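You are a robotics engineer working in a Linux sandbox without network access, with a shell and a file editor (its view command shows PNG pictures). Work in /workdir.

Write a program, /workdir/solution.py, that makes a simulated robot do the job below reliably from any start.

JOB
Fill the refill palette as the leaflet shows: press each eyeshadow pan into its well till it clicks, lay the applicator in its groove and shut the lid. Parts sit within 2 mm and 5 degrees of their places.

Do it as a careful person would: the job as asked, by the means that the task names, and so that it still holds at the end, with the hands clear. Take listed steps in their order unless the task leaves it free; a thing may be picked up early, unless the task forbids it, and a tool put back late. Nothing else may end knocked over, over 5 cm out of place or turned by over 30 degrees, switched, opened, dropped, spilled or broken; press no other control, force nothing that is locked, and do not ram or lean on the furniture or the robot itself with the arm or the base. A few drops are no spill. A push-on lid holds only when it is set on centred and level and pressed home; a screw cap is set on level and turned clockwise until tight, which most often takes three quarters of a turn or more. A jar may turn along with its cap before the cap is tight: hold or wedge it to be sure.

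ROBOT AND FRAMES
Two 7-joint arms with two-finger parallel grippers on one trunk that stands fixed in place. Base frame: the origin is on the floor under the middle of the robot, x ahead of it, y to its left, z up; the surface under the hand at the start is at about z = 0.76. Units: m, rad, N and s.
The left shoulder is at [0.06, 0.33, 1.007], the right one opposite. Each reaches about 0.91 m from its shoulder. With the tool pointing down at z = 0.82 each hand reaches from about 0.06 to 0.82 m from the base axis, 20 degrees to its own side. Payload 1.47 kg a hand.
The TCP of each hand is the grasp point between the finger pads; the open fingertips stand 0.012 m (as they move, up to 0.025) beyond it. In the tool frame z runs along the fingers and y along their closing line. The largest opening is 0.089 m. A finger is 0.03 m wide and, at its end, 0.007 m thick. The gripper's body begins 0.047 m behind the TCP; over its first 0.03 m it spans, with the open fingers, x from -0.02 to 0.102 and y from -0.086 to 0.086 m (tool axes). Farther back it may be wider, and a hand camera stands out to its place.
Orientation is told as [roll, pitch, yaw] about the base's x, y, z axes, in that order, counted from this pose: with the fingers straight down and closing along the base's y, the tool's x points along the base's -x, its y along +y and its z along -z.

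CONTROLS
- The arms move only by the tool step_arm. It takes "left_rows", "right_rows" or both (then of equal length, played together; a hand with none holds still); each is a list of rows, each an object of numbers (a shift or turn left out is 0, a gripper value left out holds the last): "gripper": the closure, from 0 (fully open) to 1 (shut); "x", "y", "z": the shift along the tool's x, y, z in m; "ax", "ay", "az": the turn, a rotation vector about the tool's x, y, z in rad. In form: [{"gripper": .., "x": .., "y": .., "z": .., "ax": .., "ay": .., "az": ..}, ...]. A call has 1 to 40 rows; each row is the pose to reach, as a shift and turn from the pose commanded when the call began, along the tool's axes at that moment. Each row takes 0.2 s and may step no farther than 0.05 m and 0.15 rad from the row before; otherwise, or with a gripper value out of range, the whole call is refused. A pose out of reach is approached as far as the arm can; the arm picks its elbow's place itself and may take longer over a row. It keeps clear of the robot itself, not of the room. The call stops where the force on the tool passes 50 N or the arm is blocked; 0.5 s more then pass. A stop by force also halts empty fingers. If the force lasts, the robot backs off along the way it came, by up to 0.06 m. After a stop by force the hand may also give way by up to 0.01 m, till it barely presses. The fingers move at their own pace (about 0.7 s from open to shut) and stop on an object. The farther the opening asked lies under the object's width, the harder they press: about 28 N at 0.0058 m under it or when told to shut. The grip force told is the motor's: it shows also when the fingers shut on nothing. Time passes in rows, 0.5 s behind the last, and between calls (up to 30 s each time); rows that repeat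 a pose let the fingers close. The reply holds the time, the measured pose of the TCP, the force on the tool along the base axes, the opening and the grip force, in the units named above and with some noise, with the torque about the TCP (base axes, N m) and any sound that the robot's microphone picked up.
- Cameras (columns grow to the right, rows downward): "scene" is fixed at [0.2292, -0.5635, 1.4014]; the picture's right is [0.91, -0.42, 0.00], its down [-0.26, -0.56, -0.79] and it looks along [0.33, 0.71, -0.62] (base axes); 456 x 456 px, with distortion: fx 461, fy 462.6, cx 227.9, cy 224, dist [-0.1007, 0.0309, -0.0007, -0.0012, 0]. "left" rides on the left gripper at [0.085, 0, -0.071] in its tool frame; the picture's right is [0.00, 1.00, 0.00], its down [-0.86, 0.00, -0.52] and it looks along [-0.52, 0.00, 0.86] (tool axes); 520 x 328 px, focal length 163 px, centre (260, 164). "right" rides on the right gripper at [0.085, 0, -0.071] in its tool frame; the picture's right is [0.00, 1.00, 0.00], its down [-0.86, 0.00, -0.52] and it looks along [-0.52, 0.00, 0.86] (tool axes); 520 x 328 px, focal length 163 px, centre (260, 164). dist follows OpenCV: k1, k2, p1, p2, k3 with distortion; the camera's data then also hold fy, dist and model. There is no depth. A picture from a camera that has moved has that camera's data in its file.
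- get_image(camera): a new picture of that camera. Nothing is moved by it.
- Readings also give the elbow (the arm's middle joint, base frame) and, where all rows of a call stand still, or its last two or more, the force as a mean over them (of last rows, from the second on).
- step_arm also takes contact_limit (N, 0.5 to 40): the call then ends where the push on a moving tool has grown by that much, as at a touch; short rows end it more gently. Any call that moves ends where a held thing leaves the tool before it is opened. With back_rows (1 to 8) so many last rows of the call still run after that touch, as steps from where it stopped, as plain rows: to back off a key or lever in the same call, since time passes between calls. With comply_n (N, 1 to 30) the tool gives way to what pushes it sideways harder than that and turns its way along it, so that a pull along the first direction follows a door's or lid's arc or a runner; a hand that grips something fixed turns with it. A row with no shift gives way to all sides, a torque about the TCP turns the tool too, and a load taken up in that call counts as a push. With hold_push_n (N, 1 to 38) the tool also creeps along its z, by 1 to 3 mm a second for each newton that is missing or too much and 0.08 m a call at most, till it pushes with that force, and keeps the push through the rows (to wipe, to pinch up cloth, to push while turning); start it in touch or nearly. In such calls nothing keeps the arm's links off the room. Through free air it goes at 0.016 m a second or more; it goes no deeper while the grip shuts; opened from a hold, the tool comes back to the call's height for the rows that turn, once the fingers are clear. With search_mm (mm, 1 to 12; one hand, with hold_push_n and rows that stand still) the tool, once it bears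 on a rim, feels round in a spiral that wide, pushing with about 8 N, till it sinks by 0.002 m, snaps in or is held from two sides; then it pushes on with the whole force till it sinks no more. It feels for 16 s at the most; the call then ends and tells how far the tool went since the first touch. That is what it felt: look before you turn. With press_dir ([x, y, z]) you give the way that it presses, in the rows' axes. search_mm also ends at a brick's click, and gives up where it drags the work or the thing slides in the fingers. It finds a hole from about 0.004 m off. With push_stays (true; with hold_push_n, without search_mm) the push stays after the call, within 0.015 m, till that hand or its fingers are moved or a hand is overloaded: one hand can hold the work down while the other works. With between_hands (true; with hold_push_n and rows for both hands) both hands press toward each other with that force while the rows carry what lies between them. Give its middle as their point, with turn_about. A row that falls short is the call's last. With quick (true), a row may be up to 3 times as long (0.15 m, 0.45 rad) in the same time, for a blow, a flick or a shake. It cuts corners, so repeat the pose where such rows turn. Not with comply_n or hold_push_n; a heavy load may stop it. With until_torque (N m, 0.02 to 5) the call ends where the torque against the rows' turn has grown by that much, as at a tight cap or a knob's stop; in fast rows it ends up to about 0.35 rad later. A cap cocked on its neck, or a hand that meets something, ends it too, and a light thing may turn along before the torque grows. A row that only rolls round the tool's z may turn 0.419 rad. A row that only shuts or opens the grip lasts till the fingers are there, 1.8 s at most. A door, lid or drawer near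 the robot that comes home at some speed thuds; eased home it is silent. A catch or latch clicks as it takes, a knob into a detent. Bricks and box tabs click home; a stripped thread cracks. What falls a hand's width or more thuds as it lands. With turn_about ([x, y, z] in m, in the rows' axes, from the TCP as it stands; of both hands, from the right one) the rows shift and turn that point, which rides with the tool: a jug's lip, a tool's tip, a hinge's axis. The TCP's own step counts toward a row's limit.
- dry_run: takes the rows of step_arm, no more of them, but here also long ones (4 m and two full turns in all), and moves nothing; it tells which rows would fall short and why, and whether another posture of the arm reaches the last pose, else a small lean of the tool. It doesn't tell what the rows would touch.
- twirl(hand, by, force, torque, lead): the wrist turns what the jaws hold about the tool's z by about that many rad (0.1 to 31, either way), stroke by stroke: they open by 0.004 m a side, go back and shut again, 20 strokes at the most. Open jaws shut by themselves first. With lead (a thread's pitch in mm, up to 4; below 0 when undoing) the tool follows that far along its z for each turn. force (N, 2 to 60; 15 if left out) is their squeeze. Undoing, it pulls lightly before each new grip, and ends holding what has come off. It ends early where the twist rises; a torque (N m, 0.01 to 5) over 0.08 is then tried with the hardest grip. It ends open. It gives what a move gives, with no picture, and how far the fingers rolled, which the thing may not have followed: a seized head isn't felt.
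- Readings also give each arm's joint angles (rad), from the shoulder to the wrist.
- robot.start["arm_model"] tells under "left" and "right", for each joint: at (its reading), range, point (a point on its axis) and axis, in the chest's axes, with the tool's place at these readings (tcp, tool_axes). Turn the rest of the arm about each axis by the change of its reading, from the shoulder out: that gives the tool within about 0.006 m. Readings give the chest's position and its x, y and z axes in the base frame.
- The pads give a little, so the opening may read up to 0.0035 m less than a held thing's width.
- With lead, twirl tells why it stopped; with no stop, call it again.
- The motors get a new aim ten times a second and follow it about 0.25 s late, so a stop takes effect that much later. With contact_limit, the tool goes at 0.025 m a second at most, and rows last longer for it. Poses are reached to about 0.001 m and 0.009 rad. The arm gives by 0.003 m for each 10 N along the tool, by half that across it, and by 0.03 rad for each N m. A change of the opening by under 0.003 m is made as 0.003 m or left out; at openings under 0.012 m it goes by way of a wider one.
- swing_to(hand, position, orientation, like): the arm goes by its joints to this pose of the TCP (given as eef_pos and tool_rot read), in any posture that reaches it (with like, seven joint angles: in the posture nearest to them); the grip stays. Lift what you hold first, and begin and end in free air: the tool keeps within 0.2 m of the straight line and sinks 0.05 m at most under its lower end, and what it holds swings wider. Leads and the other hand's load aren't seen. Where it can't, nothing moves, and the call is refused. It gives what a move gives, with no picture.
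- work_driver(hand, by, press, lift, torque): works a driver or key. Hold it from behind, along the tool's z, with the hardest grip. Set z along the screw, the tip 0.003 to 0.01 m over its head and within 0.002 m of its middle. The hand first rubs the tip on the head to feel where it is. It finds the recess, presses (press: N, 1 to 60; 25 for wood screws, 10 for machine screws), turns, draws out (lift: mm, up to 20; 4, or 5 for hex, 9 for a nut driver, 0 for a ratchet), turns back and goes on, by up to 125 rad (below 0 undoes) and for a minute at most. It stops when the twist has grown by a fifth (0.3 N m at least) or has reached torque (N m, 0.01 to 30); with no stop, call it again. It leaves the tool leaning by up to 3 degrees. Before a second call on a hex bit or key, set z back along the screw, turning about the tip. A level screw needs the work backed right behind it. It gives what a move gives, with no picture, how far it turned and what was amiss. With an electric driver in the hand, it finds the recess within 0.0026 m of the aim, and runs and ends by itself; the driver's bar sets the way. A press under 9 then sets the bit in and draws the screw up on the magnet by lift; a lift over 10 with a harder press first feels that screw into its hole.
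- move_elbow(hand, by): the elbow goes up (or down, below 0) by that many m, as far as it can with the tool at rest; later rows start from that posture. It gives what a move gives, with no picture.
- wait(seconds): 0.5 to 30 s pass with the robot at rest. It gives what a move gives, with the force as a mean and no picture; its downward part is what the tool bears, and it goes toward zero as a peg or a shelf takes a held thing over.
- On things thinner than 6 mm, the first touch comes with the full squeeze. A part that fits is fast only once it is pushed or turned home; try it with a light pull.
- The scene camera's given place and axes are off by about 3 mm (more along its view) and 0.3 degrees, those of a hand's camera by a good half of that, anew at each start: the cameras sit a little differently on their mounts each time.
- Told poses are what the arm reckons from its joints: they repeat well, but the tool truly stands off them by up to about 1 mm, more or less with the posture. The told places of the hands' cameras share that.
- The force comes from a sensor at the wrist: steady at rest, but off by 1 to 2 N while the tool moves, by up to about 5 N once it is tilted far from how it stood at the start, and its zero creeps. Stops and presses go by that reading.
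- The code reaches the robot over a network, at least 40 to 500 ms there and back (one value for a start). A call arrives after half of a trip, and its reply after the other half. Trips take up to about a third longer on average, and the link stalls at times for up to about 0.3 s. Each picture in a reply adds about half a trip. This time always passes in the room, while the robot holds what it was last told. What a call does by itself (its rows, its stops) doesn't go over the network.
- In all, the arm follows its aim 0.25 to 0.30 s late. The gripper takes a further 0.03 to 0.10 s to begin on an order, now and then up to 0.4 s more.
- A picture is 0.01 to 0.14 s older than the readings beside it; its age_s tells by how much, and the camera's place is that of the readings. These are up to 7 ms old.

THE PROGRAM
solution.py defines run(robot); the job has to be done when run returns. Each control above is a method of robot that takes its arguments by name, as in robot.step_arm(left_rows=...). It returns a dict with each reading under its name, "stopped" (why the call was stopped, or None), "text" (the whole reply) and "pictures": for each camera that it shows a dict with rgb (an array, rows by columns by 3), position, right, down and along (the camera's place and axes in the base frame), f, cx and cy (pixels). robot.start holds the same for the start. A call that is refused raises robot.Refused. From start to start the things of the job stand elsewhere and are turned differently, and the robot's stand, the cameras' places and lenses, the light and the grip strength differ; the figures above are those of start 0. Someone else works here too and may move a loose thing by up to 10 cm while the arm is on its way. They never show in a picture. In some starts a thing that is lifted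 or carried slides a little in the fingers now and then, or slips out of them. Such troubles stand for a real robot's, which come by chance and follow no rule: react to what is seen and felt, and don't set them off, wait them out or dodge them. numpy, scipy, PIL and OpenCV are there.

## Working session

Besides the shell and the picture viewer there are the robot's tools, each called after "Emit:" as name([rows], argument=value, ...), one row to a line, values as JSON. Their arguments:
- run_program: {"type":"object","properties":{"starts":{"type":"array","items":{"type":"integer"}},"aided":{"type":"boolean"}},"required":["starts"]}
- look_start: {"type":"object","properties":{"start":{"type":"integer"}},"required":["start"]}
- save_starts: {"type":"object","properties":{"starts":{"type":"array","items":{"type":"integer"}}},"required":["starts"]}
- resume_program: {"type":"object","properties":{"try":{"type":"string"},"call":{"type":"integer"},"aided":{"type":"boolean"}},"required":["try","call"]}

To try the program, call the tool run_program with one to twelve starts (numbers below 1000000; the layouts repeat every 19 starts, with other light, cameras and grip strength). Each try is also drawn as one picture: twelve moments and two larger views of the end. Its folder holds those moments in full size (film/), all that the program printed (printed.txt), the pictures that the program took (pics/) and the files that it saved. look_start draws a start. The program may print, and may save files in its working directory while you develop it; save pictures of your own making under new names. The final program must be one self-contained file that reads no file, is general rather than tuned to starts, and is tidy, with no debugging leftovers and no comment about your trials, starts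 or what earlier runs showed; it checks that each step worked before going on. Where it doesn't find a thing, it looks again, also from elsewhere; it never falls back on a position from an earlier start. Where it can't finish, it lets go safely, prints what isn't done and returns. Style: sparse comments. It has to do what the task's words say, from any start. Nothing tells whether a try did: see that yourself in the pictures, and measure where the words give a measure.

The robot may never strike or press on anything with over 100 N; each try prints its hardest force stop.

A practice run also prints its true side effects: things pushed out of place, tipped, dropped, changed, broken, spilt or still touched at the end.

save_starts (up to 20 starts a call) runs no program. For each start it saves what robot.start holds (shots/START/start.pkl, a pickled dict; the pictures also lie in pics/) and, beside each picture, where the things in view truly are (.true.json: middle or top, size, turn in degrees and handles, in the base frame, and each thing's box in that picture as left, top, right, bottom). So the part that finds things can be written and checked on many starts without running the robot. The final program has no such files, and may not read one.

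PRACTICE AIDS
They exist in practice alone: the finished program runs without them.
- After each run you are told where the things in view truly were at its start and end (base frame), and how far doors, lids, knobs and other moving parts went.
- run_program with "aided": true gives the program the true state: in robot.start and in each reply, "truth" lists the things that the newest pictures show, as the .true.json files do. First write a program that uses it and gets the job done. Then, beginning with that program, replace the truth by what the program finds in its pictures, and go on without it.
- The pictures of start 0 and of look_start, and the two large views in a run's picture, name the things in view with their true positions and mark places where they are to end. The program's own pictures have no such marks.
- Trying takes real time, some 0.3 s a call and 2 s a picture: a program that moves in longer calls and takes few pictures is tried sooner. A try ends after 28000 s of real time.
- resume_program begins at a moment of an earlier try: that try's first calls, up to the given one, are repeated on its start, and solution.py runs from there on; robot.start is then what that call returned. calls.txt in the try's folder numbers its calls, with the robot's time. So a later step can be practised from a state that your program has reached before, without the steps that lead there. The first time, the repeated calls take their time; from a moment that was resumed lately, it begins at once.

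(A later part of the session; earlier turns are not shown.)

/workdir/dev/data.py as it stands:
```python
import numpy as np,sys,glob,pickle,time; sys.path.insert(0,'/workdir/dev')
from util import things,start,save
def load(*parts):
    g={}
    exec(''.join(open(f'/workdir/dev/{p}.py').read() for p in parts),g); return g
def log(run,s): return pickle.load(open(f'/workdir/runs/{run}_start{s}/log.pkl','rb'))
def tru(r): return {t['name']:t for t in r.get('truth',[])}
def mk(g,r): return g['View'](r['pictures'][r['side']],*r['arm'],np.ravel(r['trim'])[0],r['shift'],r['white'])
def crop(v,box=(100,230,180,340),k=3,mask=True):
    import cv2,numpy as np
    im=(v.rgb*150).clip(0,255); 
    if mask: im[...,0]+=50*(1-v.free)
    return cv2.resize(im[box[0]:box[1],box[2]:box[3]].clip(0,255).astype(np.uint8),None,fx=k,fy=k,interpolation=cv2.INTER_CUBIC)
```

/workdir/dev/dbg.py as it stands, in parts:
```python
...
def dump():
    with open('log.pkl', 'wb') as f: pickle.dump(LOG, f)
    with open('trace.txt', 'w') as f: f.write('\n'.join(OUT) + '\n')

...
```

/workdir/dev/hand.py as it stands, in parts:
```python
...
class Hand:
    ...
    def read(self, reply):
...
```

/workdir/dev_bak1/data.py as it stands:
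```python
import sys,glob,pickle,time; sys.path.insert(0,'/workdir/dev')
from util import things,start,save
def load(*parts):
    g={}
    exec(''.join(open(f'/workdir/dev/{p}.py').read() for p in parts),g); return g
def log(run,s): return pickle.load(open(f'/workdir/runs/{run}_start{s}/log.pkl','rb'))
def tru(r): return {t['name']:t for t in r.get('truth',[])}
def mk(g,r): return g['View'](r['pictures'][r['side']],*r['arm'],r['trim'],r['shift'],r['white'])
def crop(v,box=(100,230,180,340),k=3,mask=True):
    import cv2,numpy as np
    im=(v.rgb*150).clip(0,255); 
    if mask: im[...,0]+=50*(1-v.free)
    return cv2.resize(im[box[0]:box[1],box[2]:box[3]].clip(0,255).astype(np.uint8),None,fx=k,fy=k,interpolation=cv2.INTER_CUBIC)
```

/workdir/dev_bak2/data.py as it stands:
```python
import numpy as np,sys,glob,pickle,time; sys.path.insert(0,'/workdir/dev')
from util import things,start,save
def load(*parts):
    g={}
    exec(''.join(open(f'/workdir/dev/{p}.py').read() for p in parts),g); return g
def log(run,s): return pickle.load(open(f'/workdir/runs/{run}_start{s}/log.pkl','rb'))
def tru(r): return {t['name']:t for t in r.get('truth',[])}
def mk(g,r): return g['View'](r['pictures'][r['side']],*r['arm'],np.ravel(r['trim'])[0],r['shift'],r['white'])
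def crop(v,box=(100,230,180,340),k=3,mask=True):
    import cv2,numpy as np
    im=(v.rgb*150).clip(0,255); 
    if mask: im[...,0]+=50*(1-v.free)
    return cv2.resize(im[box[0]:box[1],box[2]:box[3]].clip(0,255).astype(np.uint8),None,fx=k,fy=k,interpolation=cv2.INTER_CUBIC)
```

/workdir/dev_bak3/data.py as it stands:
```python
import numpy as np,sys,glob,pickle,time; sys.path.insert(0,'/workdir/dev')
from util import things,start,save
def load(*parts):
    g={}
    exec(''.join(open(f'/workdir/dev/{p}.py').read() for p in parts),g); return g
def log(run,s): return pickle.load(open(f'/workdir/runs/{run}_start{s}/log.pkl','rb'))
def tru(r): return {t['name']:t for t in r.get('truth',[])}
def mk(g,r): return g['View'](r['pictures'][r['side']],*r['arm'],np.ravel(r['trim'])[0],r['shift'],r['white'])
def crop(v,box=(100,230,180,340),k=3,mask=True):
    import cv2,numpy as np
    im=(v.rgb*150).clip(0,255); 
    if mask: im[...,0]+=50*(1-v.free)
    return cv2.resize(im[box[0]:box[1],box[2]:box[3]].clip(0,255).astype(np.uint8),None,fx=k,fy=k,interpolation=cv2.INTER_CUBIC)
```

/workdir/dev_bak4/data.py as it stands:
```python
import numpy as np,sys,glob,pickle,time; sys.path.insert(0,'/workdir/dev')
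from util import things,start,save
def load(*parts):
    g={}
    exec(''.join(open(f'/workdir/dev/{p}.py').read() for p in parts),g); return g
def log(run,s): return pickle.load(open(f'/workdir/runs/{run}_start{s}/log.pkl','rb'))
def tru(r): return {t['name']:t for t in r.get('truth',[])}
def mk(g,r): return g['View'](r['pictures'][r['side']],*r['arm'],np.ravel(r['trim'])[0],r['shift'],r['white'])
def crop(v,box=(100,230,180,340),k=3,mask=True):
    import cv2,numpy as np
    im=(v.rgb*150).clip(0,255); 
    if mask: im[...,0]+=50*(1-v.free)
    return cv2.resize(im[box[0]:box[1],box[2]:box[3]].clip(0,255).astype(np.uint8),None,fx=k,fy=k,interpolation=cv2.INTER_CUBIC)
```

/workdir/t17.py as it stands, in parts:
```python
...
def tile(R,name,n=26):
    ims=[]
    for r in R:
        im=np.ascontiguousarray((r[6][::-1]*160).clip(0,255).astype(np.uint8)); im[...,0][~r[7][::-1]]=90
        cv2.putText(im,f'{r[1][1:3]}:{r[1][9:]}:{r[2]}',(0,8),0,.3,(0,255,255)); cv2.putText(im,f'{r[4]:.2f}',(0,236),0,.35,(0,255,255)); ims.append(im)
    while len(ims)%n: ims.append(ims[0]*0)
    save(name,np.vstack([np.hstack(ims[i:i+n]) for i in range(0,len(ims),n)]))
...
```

View /workdir/v/a.png

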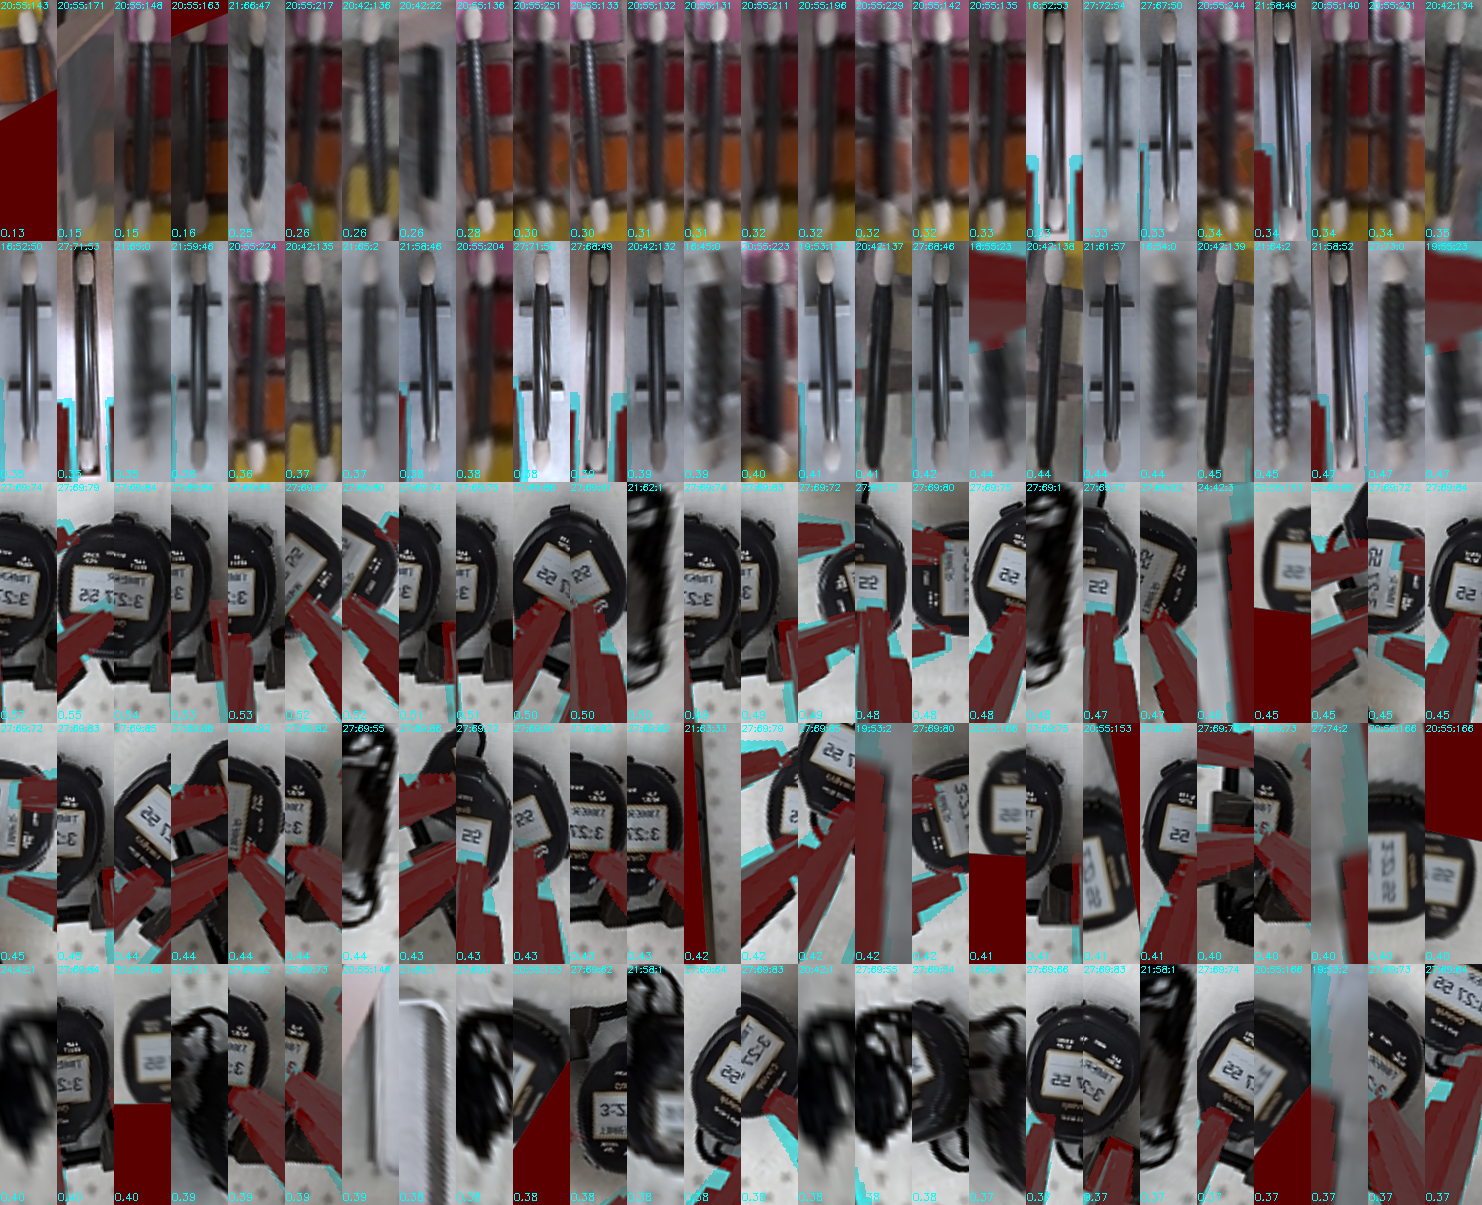

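```bash
cd /workdir && cat > t18.py <<'EOF'
import sys; sys.path.insert(0,'dev')
from data import *
import cv2
rows=pickle.load(open('v/strips.pkl','rb'))
def rate(rgb,seen,pc=25,far=20):
    value=cv2.GaussianBlur(rgb.max(2),(0,0),1.5)*seen
    whole=seen[:,20:37].all(1)
    core=np.where(whole,value[:,21:36].min(1),1)+.1
    beside=np.minimum(value[:,28-far:18].max(1),value[:,39:29+far].max(1))+.1
    thin=np.percentile(1-core[50:191]/beside[50:191],pc)
    tips=[value[k-9:k+9,24:33].mean()+.1 for k in (29,211) if whole[k]]
    ends=1-np.median(core[50:191])/min(tips,default=.1)
    return np.sqrt(max(thin,0)*max(ends,0))*(.7+.15*len(tips)),thin,ends
for pc,far in((10,20),(25,20),(35,20),(25,24),(15,24),(25,16)):
    S=[(rate(r[6],r[7],pc,far),r) for r in rows]
    pos={}
    for s,r in S:
        if r[5]==1 and s[0]>=pos.get(r[0],[[0]])[0][0]: pos[r[0]]=s,r
    pos=sorted(pos.values(),key=lambda m:m[0][0]); neg=sorted([m for m in S if m[1][5]==0],key=lambda m:-m[0][0])
    print(pc,far); 
    for tag in('survey','search','above','hover'):
        p=[m[0][0] for m in pos if m[1][3].startswith(tag)]; q=[m[0][0] for m in neg if m[1][3].startswith(tag)]
        print('  ',tag,np.round(p[:7],2),'med',np.round(np.median(p),2),'| neg',np.round(q[:6],2))
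    if (pc,far)==(25,20): R=[(*r[:4],s[0],*r[5:]) for s,r in pos[:52]+neg[:52]]
exec(open('t17.py').read().split("pickle.dump(rows")[1].split('\n',1)[1].split('pos={}')[0])
tile(R,'a')
EOF
python t18.py
```

```text
10 20
   survey [0.38 0.44 0.47 0.48 0.49 0.49 0.49] med 0.58 | neg [0.66 0.65 0.63 0.62 0.6  0.58]
   search [0.   0.   0.   0.05 0.11 0.14 0.22] med 0.49 | neg [0.64 0.53 0.5  0.49 0.48 0.47]
   above [0.42 0.47 0.47 0.47 0.47 0.5  0.51] med 0.57 | neg [0.55 0.51 0.51 0.5  0.5  0.49]
   hover [0.   0.   0.   0.   0.6  0.62 0.63] med 0.66 | neg []
25 20
   survey [0.46 0.49 0.49 0.53 0.53 0.54 0.54] med 0.61 | neg [0.69 0.68 0.67 0.65 0.65 0.63]
   search [0.   0.   0.   0.17 0.24 0.25 0.31] med 0.51 | neg [0.66 0.56 0.52 0.52 0.51 0.49]
   above [0.47 0.5  0.5  0.51 0.51 0.54 0.56] med 0.61 | neg [0.56 0.52 0.51 0.51 0.51 0.5 ]
   hover [0.   0.   0.6  0.64 0.65 0.65 0.66] med 0.67 | neg []
35 20
   survey [0.47 0.5  0.51 0.53 0.54 0.55 0.55] med 0.62 | neg [0.7  0.7  0.68 0.66 0.66 0.64]
   search [0.   0.   0.   0.18 0.26 0.28 0.32] med 0.53 | neg [0.68 0.59 0.58 0.57 0.57 0.53]
   above [0.49 0.51 0.52 0.52 0.52 0.57 0.58] med 0.62 | neg [0.57 0.52 0.52 0.51 0.51 0.5 ]
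   hover [0.53 0.54 0.61 0.65 0.66 0.66 0.67] med 0.68 | neg []
25 24
   survey [0.49 0.5  0.53 0.55 0.55 0.55 0.57] med 0.62 | neg [0.7  0.69 0.69 0.66 0.65 0.63]
   search [0.   0.   0.   0.18 0.27 0.28 0.34] med 0.55 | neg [0.67 0.59 0.56 0.53 0.52 0.51]
   above [0.47 0.51 0.52 0.53 0.54 0.57 0.58] med 0.63 | neg [0.57 0.52 0.52 0.51 0.51 0.51]
   hover [0.   0.   0.61 0.64 0.65 0.65 0.66] med 0.67 | neg []
15 24
   survey [0.45 0.49 0.51 0.54 0.54 0.54 0.54] med 0.61 | neg [0.69 0.67 0.66 0.65 0.64 0.61]
   search [0.   0.   0.   0.12 0.24 0.25 0.32] med 0.53 | neg [0.65 0.56 0.55 0.52 0.51 0.5 ]
   above [0.46 0.5  0.51 0.52 0.52 0.53 0.58] med 0.61 | neg [0.56 0.52 0.51 0.51 0.51 0.5 ]
   hover [0.   0.   0.   0.   0.6  0.63 0.63] med 0.66 | neg []
25 16
   survey [0.44 0.44 0.47 0.48 0.51 0.51 0.51] med 0.59 | neg [0.65 0.64 0.63 0.63 0.6  0.6 ]
   search [0.   0.   0.   0.   0.   0.07 0.23] med 0.47 | neg [0.64 0.56 0.52 0.49 0.49 0.47]
   above [0.41 0.44 0.47 0.48 0.49 0.49 0.49] med 0.59 | neg [0.56 0.51 0.51 0.51 0.5  0.48]
   hover [0.   0.   0.6  0.64 0.65 0.65 0.65] med 0.67 | neg []
```

View /workdir/v/a.png

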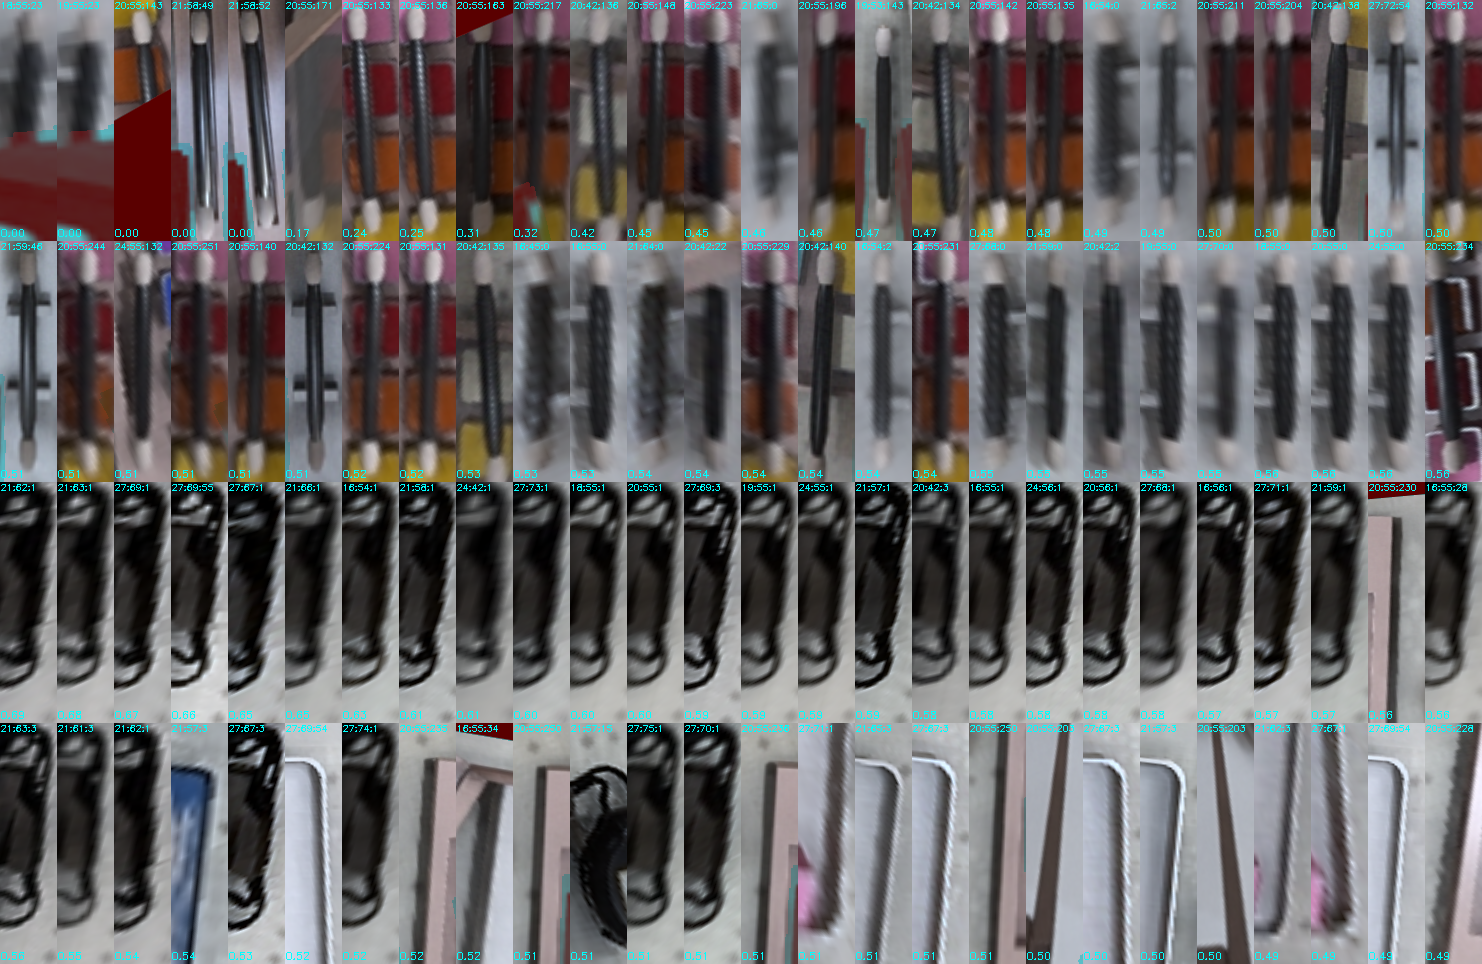

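```bash
cd /workdir && wc -l dev/*.py && cat build.sh && cat dev/head.py dev/view.py
```

```text
    45 dev/base.py
    13 dev/data.py
    35 dev/dbg.py
    28 dev/e1.py
    36 dev/e2.py
    51 dev/e3.py
    67 dev/e4.py
    57 dev/e5.py
     6 dev/e6.py
   207 dev/find.py
   199 dev/hand.py
    70 dev/head.py
   685 dev/job.py
    72 dev/m1.py
    26 dev/util.py
    42 dev/v0.py
    61 dev/v1.py
    71 dev/view.py
    17 dev/x1.py
    23 dev/x2.py
    40 dev/x3.py
    22 dev/x4.py
    21 dev/x5.py
  1894 total
cd /workdir/dev
if [ "$1" = final ]; then cat head.py view.py find.py hand.py job.py | grep -v '#dbg' > ../solution.py; else cat head.py dbg.py view.py find.py hand.py job.py > ../solution.py; fi
python -m py_compile ../solution.py
import contextlib
import re

import cv2
import numpy as np
from scipy.ndimage import gaussian_filter1d
from scipy.optimize import least_squares
from scipy.spatial.transform import Rotation

TABLE, TRAY, TOP, SEATED, SHUT = .76, .764, .771, .779, .783
PALETTE = np.array([.098, .056])
GROOVE, GROOVE_HALF = np.array([0, -.042]), np.array([.058, .0056])
WELL_HALF, PAN_HALF, PAN_HEIGHT = .0145, .014, .013
BREADTHS = PAN_HALF, .0105, PAN_HEIGHT / 2
PAN_LEVELS = np.array([TABLE, TRAY]) + PAN_HEIGHT
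APPLICATOR_HALF, HANDLE_HALF = np.array([.055, .0044]), .0386
# Tints relative to the tablecloth, in the leaflet's order: the row by the hinge, then the front row.
COLOURS = {'cream': (1.26, 1.26, 1.19), 'yellow': (1.22, 1.04, .24), 'orange': (1.18, .63, .28),
           'red': (.92, .24, .30), 'pink': (1.25, .83, 1.13), 'green': (.42, .82, .41), 'teal': (.18, .9, 1.),
           'blue': (.26, .4, .97), 'purple': (.66, .36, .98), 'brown': (.45, .32, .26)}
STEEL = np.array([.94, 1, 1.14])
WELLS = {c: np.array([(i % 5 - 2) * .037, .032 if i < 5 else -.008]) for i, c in enumerate(COLOURS)}
PLACES = {**WELLS, 'applicator': GROOVE}
LEAFLET_WIDTH, LEAFLET_LENGTH, LEAFLET_SLOPE, TABLE_DEPTH = .42, .297, 1.1, .425
LID_OPEN, LID_LENGTH, LID_THICK = np.radians(105), .112, .012
TIP, LOW, CLEAR, HIGH, REACH, EASY_REACH = .025, .8, .815, .91, .643, .63
FINGER_HALF, STROKE = .015, (.35, -1.)
# Without the steel rim of its face, a pan's colour reaches out farther than this.
RIMLESS = {**dict.fromkeys(COLOURS, .0005), 'brown': -.0002}
ALL_WAYS = np.radians(np.arange(0, 360, 4))
DOWN = np.diag([-1., 1., -1.])


def wrap(angle, period=2 * np.pi):
    return (angle + period / 2) % period - period / 2


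def turn(angle):
    return np.array([[np.cos(angle), -np.sin(angle)], [np.sin(angle), np.cos(angle)]])


def place(pose, points, z):
    """Points given in the frame of a flat pose (x, y, yaw), in the base frame at height z."""
    xy = pose[:2] + np.asarray(points) @ turn(pose[2]).T
    return np.concatenate([xy, np.broadcast_to(z, xy.shape[:-1])[..., None]], -1)


def local(pose, points):
    return (np.asarray(points)[..., :2] - pose[:2]) @ turn(pose[2])


def apart(points, xy):
    return np.linalg.norm(np.asarray(points)[..., :2] - xy[:2], axis=-1)


def attitude(yaw, lean=0.):
    return Rotation.from_euler('yz', [-lean, yaw]).as_matrix() @ DOWN


def lattice(xs, ys):
    return np.stack(np.meshgrid(xs, ys, indexing='ij'), -1)


def best_of(matches):
    return max(matches, key=lambda match: match[0])


def blur(image, sigma):
    return cv2.GaussianBlur(image, (0, 0), sigma)


class View:
    """A hand camera's picture, white-balanced, with the hand itself masked out."""

    def __init__(self, picture, p, R, width, lift=0., side=0., white=None):
        self.R = Rotation.from_matrix(np.c_[picture['right'], picture['down'], picture['along']]).as_matrix()
        self.told = np.array(picture['position'])
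        self.p = self.told + side * self.R[:, 0] + [0, 0, lift]
        self.f, self.centre = picture['f'], np.array([picture['cx'], picture['cy']]) - .5
        self.tool, self.side = (p, R, width), side
        rgb = picture['rgb'].astype(np.float32)
        self.white = np.median(rgb[:len(rgb) // 2:4, ::4].reshape(-1, 3), 0).clip(1) if white is None else white
        self.rgb = rgb / self.white
        self.gray = self.rgb.mean(2)
        self.free = np.ones(rgb.shape[:2], np.float32)
        self.free[int(.86 * len(rgb)):] = 0
        tip = fingertip(width)
        for sign in (-1, 1):
            for part in (((0, tip), (.007, tip), (.012, -.012), (-.001, -.03)),
                         ((.012, -.012), (.034, -.034), (.034, -.045), (-.003, -.045))):
                corners = [(x, sign * (width / 2 + y), z) for y, z in part for x in (-.015, .016)]
                self.hide(p + np.array(corners) @ R.T)

    def hide(self, corners):
        hull = cv2.convexHull(self.pixels(corners).round().clip(-2000, 2000).astype(np.int32))
        cv2.fillConvexPoly(self.free, hull, 0)
        cv2.polylines(self.free, [hull], True, 0, 2)

    def pixels(self, points):
        d = (points - self.p) @ self.R
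        return d[..., :2] / np.maximum(d[..., 2:], 1e-3) * self.f + self.centre

    def sample(self, image, uv):
        return cv2.remap(image, uv.astype(np.float32), None, cv2.INTER_LINEAR)

    def warp(self, image, points):
        uv = self.pixels(points)
        return self.sample(image, uv), self.sample(self.free, uv) > .99


def fingertip(width):
    return np.interp(width, [0, .015, .028, .045, .06, .089], [.0243, .025, .025, .0235, .021, .012])


def leaflet_axes(yaw):
    c, s = np.cos(LEAFLET_SLOPE), np.sin(LEAFLET_SLOPE)
    return Rotation.from_euler('z', yaw).as_matrix() @ np.array([[0, 1, 0], [c, 0, s], [s, 0, -c]]).T


def find_leaflet(pairs):
    """Sweeps a leaning plane through pairs of views; gives its score, the middle of its foot and its axes."""
    step = .004
    across = np.arange(-.6, .6, step)
    sheet = lattice(across, np.arange(.01, LEAFLET_LENGTH, step))

    def match(x, yaw):
        axes = leaflet_axes(yaw)
        points = [x, 0, TABLE] + sheet @ axes[:, :2].T
        strips = 0
        for pair in pairs:
            (p, seen_p), (q, seen_q) = (view.warp(view.gray, points) for view in pair)
            p, q = (np.gradient(blur(image, 1), axis=0) for image in (p, q))
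            alike = blur(p * q, 3) / np.sqrt((blur(p * p, 3) + 1e-4) * (blur(q * q, 3) + 1e-4))
            strips += ((alike - .6).clip(0) * seen_p * seen_q).sum(1)
        total = np.convolve(np.sqrt(strips), np.ones(int(LEAFLET_WIDTH / step)), 'same')
        middle = across[total >= .98 * total.max()].mean()
        return total.max(), x, yaw, [x, 0, TABLE] + middle * axes[:, 0], axes

    best = best_of(match(x, yaw) for x in np.arange(.55, 1, .008) for yaw in (-.1, -.05, 0, .05, .1))
    best = best_of(match(best[1] + dx, best[2] + da) for dx in np.arange(-2, 3) * .003 for da in (-.02, 0, .02))
    return best[0], best[3], best[4]
```

```bash
cd /workdir && cat dev/find.py
```

```text
def outline(centre, half, z, weight, step=.002, margin=.003):
    """Rows of x, y, z, outward normal and the colour weights of a signal that rises outward."""
    rows = []
    for axis in (0, 1):
        length = half[1 - axis] - margin
        for sign in (-1, 1):
            normal = np.eye(2)[axis] * sign
            for u in np.linspace(-length, length, int(2 * length / step) + 2):
                rows.append([*(centre + normal * half + normal[::-1] * u), z, *normal, *weight])
    return np.array(rows)


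def fit_edges(view, pose, edges, spans, faint, swell=1e-5, play=1e-5):
    """Draws a flat pose onto the picture's edges; the outline may swell and the camera's height has some play.

    Gives the pose, the number and share of the visible edge points that agree with it, and the swelling."""
    first = np.r_[pose, 0, view.p[2]]
    x, slack = first, np.array([.05, .05, 1, swell, play])

    def project(x, rows, shift=0):
        return view.pixels(place(x[:3], rows[:, :2] + x[3] * rows[:, 3:5] + shift, rows[:, 2] + first[4] - x[4]))

    for span in spans:
        uv = project(x, edges)
        along = project(x, edges, edges[:, [4, 3]] * [-.001, .001]) - uv
        normal = along[:, ::-1] * [1, -1] / np.linalg.norm(along, axis=1, keepdims=True).clip(1e-9)
        normal *= np.sign(((project(x, edges, edges[:, 3:5] * .001) - uv) * normal).sum(1, keepdims=True))
        offsets = np.arange(-span - 1.5, span + 1.55, .1)
        line = uv[:, None] + normal[:, None] * offsets[:, None]
        profile = (view.sample(view.rgb, line) * edges[:, None, 5:]).sum(2)
        slope = 10 * gaussian_filter1d(profile, 5, axis=1, order=1)[:, 15:-15]
        peak = (slope * (1 - .3 * (offsets[15:-15] / span) ** 2)).argmax(1)
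        seen = view.sample(view.free, line).min(1) > .99
        ok = seen & (peak > 0) & (peak < slope.shape[1] - 1) & (slope.max(1) > faint)
        if ok.sum() < 12:
            return np.array(pose), 0, 0., 0.
        found = (uv + normal * offsets[15 + peak][:, None])[ok]

        def misses(x):
            return np.r_[((project(x, edges[ok]) - found) * normal[ok]).sum(1), (x - first) / slack]

        x = least_squares(misses, x, loss='cauchy', f_scale=span / 5, x_scale=[.001, .001, .01, .001, .001]).x
    agree = (abs(misses(x)[:-5]) < .6).sum()
    view.p[2] = x[4]
    return x[:3], agree, agree / seen.sum(), x[3]


def hollow_edges(filled):
    bright = np.full(3, 1 / 3)
    parts = [outline(WELLS[c], np.full(2, WELL_HALF), TOP, bright) for c in WELLS if c not in filled]
    return np.vstack(parts + [outline(GROOVE, GROOVE_HALF, TOP, bright)])


def top_edges(centre, z, tint, step):
    hue = tint - STEEL * (tint @ STEEL) / (STEEL @ STEEL)
    return outline(centre, np.full(2, .0127), z, -hue / (hue @ tint), step, .004)


def block(pose, centre, half, low, high):
    corners = centre + lattice([-1, 1], [-1, 1]).reshape(-1, 2) * half
    return np.vstack([place(pose, corners, z) for z in (low, high)])


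def match_palette(view, filled, centre, radius, yaws, step):
    """The flat pose near centre where the wells, the groove, the seated pans and the pink top match best."""
    n = int(.115 / step)
    axis = np.arange(-n - int(radius / step), n + int(radius / step) + 1) * step
    rgb, seen = view.warp(view.rgb, place(np.r_[centre, 0], lattice(axis, axis), TOP))
    gray = np.log(blur(rgb.mean(2), .0012 / step) + .1)
    slope = np.stack(np.gradient(gray, step), -1)
    slope /= np.hypot(np.linalg.norm(slope, axis=2, keepdims=True), 25)
    redness = (rgb[..., 0] - rgb[..., 1]) / (rgb.sum(2) + .1)
    pink = np.interp(redness, [.008, .022, .06, .09], [-1, 1, 1, 0])
    seen = cv2.erode(seen.astype(np.uint8), np.ones((3, 3)))
    image = (np.dstack([slope, pink]) * seen[..., None]).astype(np.float32)
    rgb, seen = view.warp(view.rgb, place(np.r_[centre, 0], lattice(axis, axis), SEATED))
    tops = cv2.blur(likeness(rgb) * seen[..., None], (int(.013 / step) * 2 + 1,) * 2)
    edges, cells = hollow_edges(filled), lattice(*[np.arange(-n, n + 1) * step] * 2)
    best = []
    for yaw in yaws:
        model = np.zeros((2 * n + 1, 2 * n + 1, 3), np.float32)
        i, j = (edges[:, :2] @ turn(yaw).T / step + n).round().astype(int).T
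        np.add.at(model, (i, j), np.c_[edges[:, 3:5] @ turn(yaw).T, 0 * i])
        inside = cells @ turn(yaw)
        beyond = (abs(inside) - PALETTE).max(2)
        model[..., 2] = ((beyond < 0) - 2. * (beyond > .004) * (beyond < .016) * (inside[..., 1] < .04)) * step ** 2 * 6e3
        score = cv2.matchTemplate(image, model, cv2.TM_CCORR)
        for k, colour in enumerate(COLOURS):
            if colour in filled:
                i, j = (turn(yaw) @ WELLS[colour] / step + n).round().astype(int)
                score += 80 * tops[i:i + len(score), j:j + len(score), k]
        i, j = np.unravel_index(score.argmax(), score.shape)
        best.append((score[i, j], np.r_[centre + axis[[i + n, j + n]], yaw]))
    return best_of(best)


def fit_palette(view, pose, filled, play):
    rim = outline(np.zeros(2), PALETTE, TOP, (-2, 2, 0), .003, .008)
    rim[((local(pose, view.p) - rim[:, :2]) * rim[:, 3:5]).sum(1) > 0, 2] = TABLE
    edges = np.vstack([rim[rim[:, 4] < .5], hollow_edges(filled)])
    seated = [colour for colour in WELLS if colour in filled]
    rise = (SEATED - edges[:, 2:3]) / (view.p[2] - edges[:, 2:3])
    sight = [edges[:, :2] + k * rise * (local(pose, view.p) - edges[:, :2]) for k in (0, 1)]
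    covered = np.zeros(len(edges), bool)
    for colour in seated:
        covered |= (abs(np.subtract(sight, WELLS[colour])).max(2) < PAN_HALF + .003).any(0)
    tops = [top_edges(WELLS[c], SEATED, np.array(COLOURS[c]), .003) for c in seated]
    return fit_edges(view, pose, np.vstack([edges[~covered], *tops]), (3, 2, 1.5), .015, play=play)


def chroma(rgb):
    r, g, b = np.moveaxis(np.asarray(rgb), -1, 0)
    total = r + g + b + .02
    return np.stack([(r - g) / total, (r + g - 2 * b) / total / 1.73, np.log(total)], -1)


def likeness(rgb):
    """How well colours match each pan's, allowing for the hand's warm shadow."""
    tints = chroma(list(COLOURS.values()))
    miss = chroma(rgb)[..., None, :] - tints
    shade = (-miss[..., 2]).clip(0, .9)
    spread = .022 + .17 * np.hypot(*tints.T[:2]) + .04 * shade
    far = (miss[..., 0] ** 2 + (miss[..., 1] - .03 * shade) ** 2) / spread ** 2 + ((miss[..., 2] + .7 * shade) / .45) ** 2
    return np.exp(-far / 2) * (far == far.min(-1, keepdims=True))


def match_pans(view, centre, radius, z, breadths=(PAN_HALF,), any_colour=0.):
    """Even oblongs near centre, a pan's length long: their flat poses, scores for each colour and half breadths."""
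    cells = lattice(*[np.arange(-radius - .02, radius + .02, .0015)] * 2)
    found, scores = [np.r_[centre, 0, PAN_HALF]], [np.zeros(len(COLOURS))]
    for breadth, yaw in ((b, np.radians(a)) for b in breadths for a in range(0, 90 if b == PAN_HALF else 180, 10)):
        sizes = [round(half / .0015) - 2 for half in (breadth, PAN_HALF)]
        window = tuple(2 * n - 1 for n in sizes[::-1])
        points = place(np.r_[centre, yaw], cells, z)
        rgb, seen = view.warp(view.rgb, points)
        middle = cv2.blur(rgb, window)
        level = np.linalg.norm(middle, axis=2) + .2
        grain = (cv2.blur(rgb * rgb, window) - middle ** 2).sum(2)
        oblong = (1 if breadth == PAN_HALF else .85) / (1 + grain / (.16 * level) ** 2)
        for axis, (n, along) in enumerate(zip(sizes, ((window[0], 1), (1, window[1])))):
            strip = cv2.blur(rgb, along)
            for sign in (-1, 1):
                inner = np.roll(strip, n * sign, axis)
                change = np.max([((np.roll(strip, (n + k) * sign, axis) - inner) ** 2).sum(2) for k in (2, 3, 4)], 0)
                oblong *= np.sqrt(np.tanh(np.sqrt(change) / level / .2))
        oblong *= (cv2.blur(seen.astype(np.float32), (17, 17)) > .9) * (np.linalg.norm(cells, axis=2) < radius)
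        peaks = (oblong > .1) & (oblong == cv2.dilate(oblong, np.ones((5, 5))))
        found.append(np.c_[points[peaks][:, :2], np.tile((yaw, breadth), (peaks.sum(), 1))])
        scores.append(oblong[peaks][:, None] * (likeness(middle[peaks]) + any_colour))
    found = np.vstack(found)
    return found[:, :3], dict(zip(COLOURS, np.vstack(scores).T)), found[:, 3]


def fit_pan(view, pose, z):
    tint = view.warp(view.rgb, place(pose, lattice(*[np.linspace(-.007, .007, 8)] * 2), z))[0].mean((0, 1))
    return fit_edges(view, pose, top_edges(np.zeros(2), z, tint, .001), (3, 2, 1.5), .02, swell=.002)


def match_applicator(view, centre, radius, z, weigh):
    """The score and flat pose of the likeliest thin black handle with two light tips near centre."""
    cells = lattice(*[np.arange(-radius - .06, radius + .06, .0015)] * 2)
    value = view.rgb.max(2)
    shade = value + 4 * (view.rgb[..., 0] - view.rgb[..., 1] - .02).clip(0, .06)
    best = []
    for yaw in np.radians(np.arange(0, 180, 4)):
        points = place(np.r_[centre, yaw], cells, z)
        gray, seen = view.warp(value, points)
        handle = cv2.dilate(cv2.blur(np.where(seen, view.warp(shade, points)[0], .3), (3, 9)), np.ones((37, 1)))
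        gray[~seen] = .7
        beside = cv2.erode(cv2.blur(gray, (3, 25)), np.ones((23, 1)))
        beside = np.minimum(np.roll(beside, 7, 1), np.roll(beside, -7, 1))
        spot = cv2.blur(gray, (3, 5))
        tips = np.minimum(np.roll(spot, 30, 0), np.roll(spot, -30, 0))
        score = np.sqrt((1 - (handle + .1) / (beside + .1)).clip(0) * (1 - (handle + .1) / (tips + .1)).clip(0))
        score *= weigh(points, 'applicator') * (np.linalg.norm(cells, axis=2) < radius) * seen
        k = np.unravel_index(score.argmax(), score.shape)
        best.append((score[k], np.r_[points[k][:2], yaw]))
    return best_of(best)


def fit_applicator(view, pose, z):
    """The flat pose that puts both of the handle's ends where black gives way to a light tip."""
    step = .00025
    points = place(pose, lattice(np.arange(-280, 281) * step, np.arange(-44, 45) * step), z + .0028)
    gray, seen = view.warp(view.gray, points)
    across = gaussian_filter1d(np.log(gray + .15), 10, axis=1)
    rise = sum(sigma * gaussian_filter1d(across, sigma, axis=0, order=1) for sigma in (4, 12))
    rise *= cv2.erode(seen.astype(np.uint8), np.ones((25, 9)))
    half = round(HANDLE_HALF / step)
    aside = abs(np.arange(-44, 45)) * 1e-4
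    ahead, behind = rise[200 + half:361 + half] - aside, -rise[200 - half:361 - half] - aside
    i = (ahead.max(1) + behind.max(1)).argmax()
    a, b = points[200 + i + half, ahead[i].argmax()], points[200 + i - half, behind[i].argmax()]
    return np.r_[(a + b)[:2] / 2, np.arctan2(*(a - b)[1::-1])]


def finger_offset(view):
    """How far the camera must be shifted to its right for the fingers to stand symmetric."""
    p, R, width = view.tool
    across = np.arange(-.03, .03001, .0002)
    depth = fingertip(width) - np.linspace(.002, .016, 15)[:, None]
    face = view.warp(view.gray, p + np.stack(np.broadcast_arrays(.015, across, depth), -1) @ R.T)[0]
    slope = np.gradient(blur(face.clip(.25, .55), 1), axis=1)
    mirror = sum(np.convolve(row, -row) for row in slope)[len(across) - 51:len(across) + 50]
    return view.side - (mirror.argmax() - 50) * .0001
```

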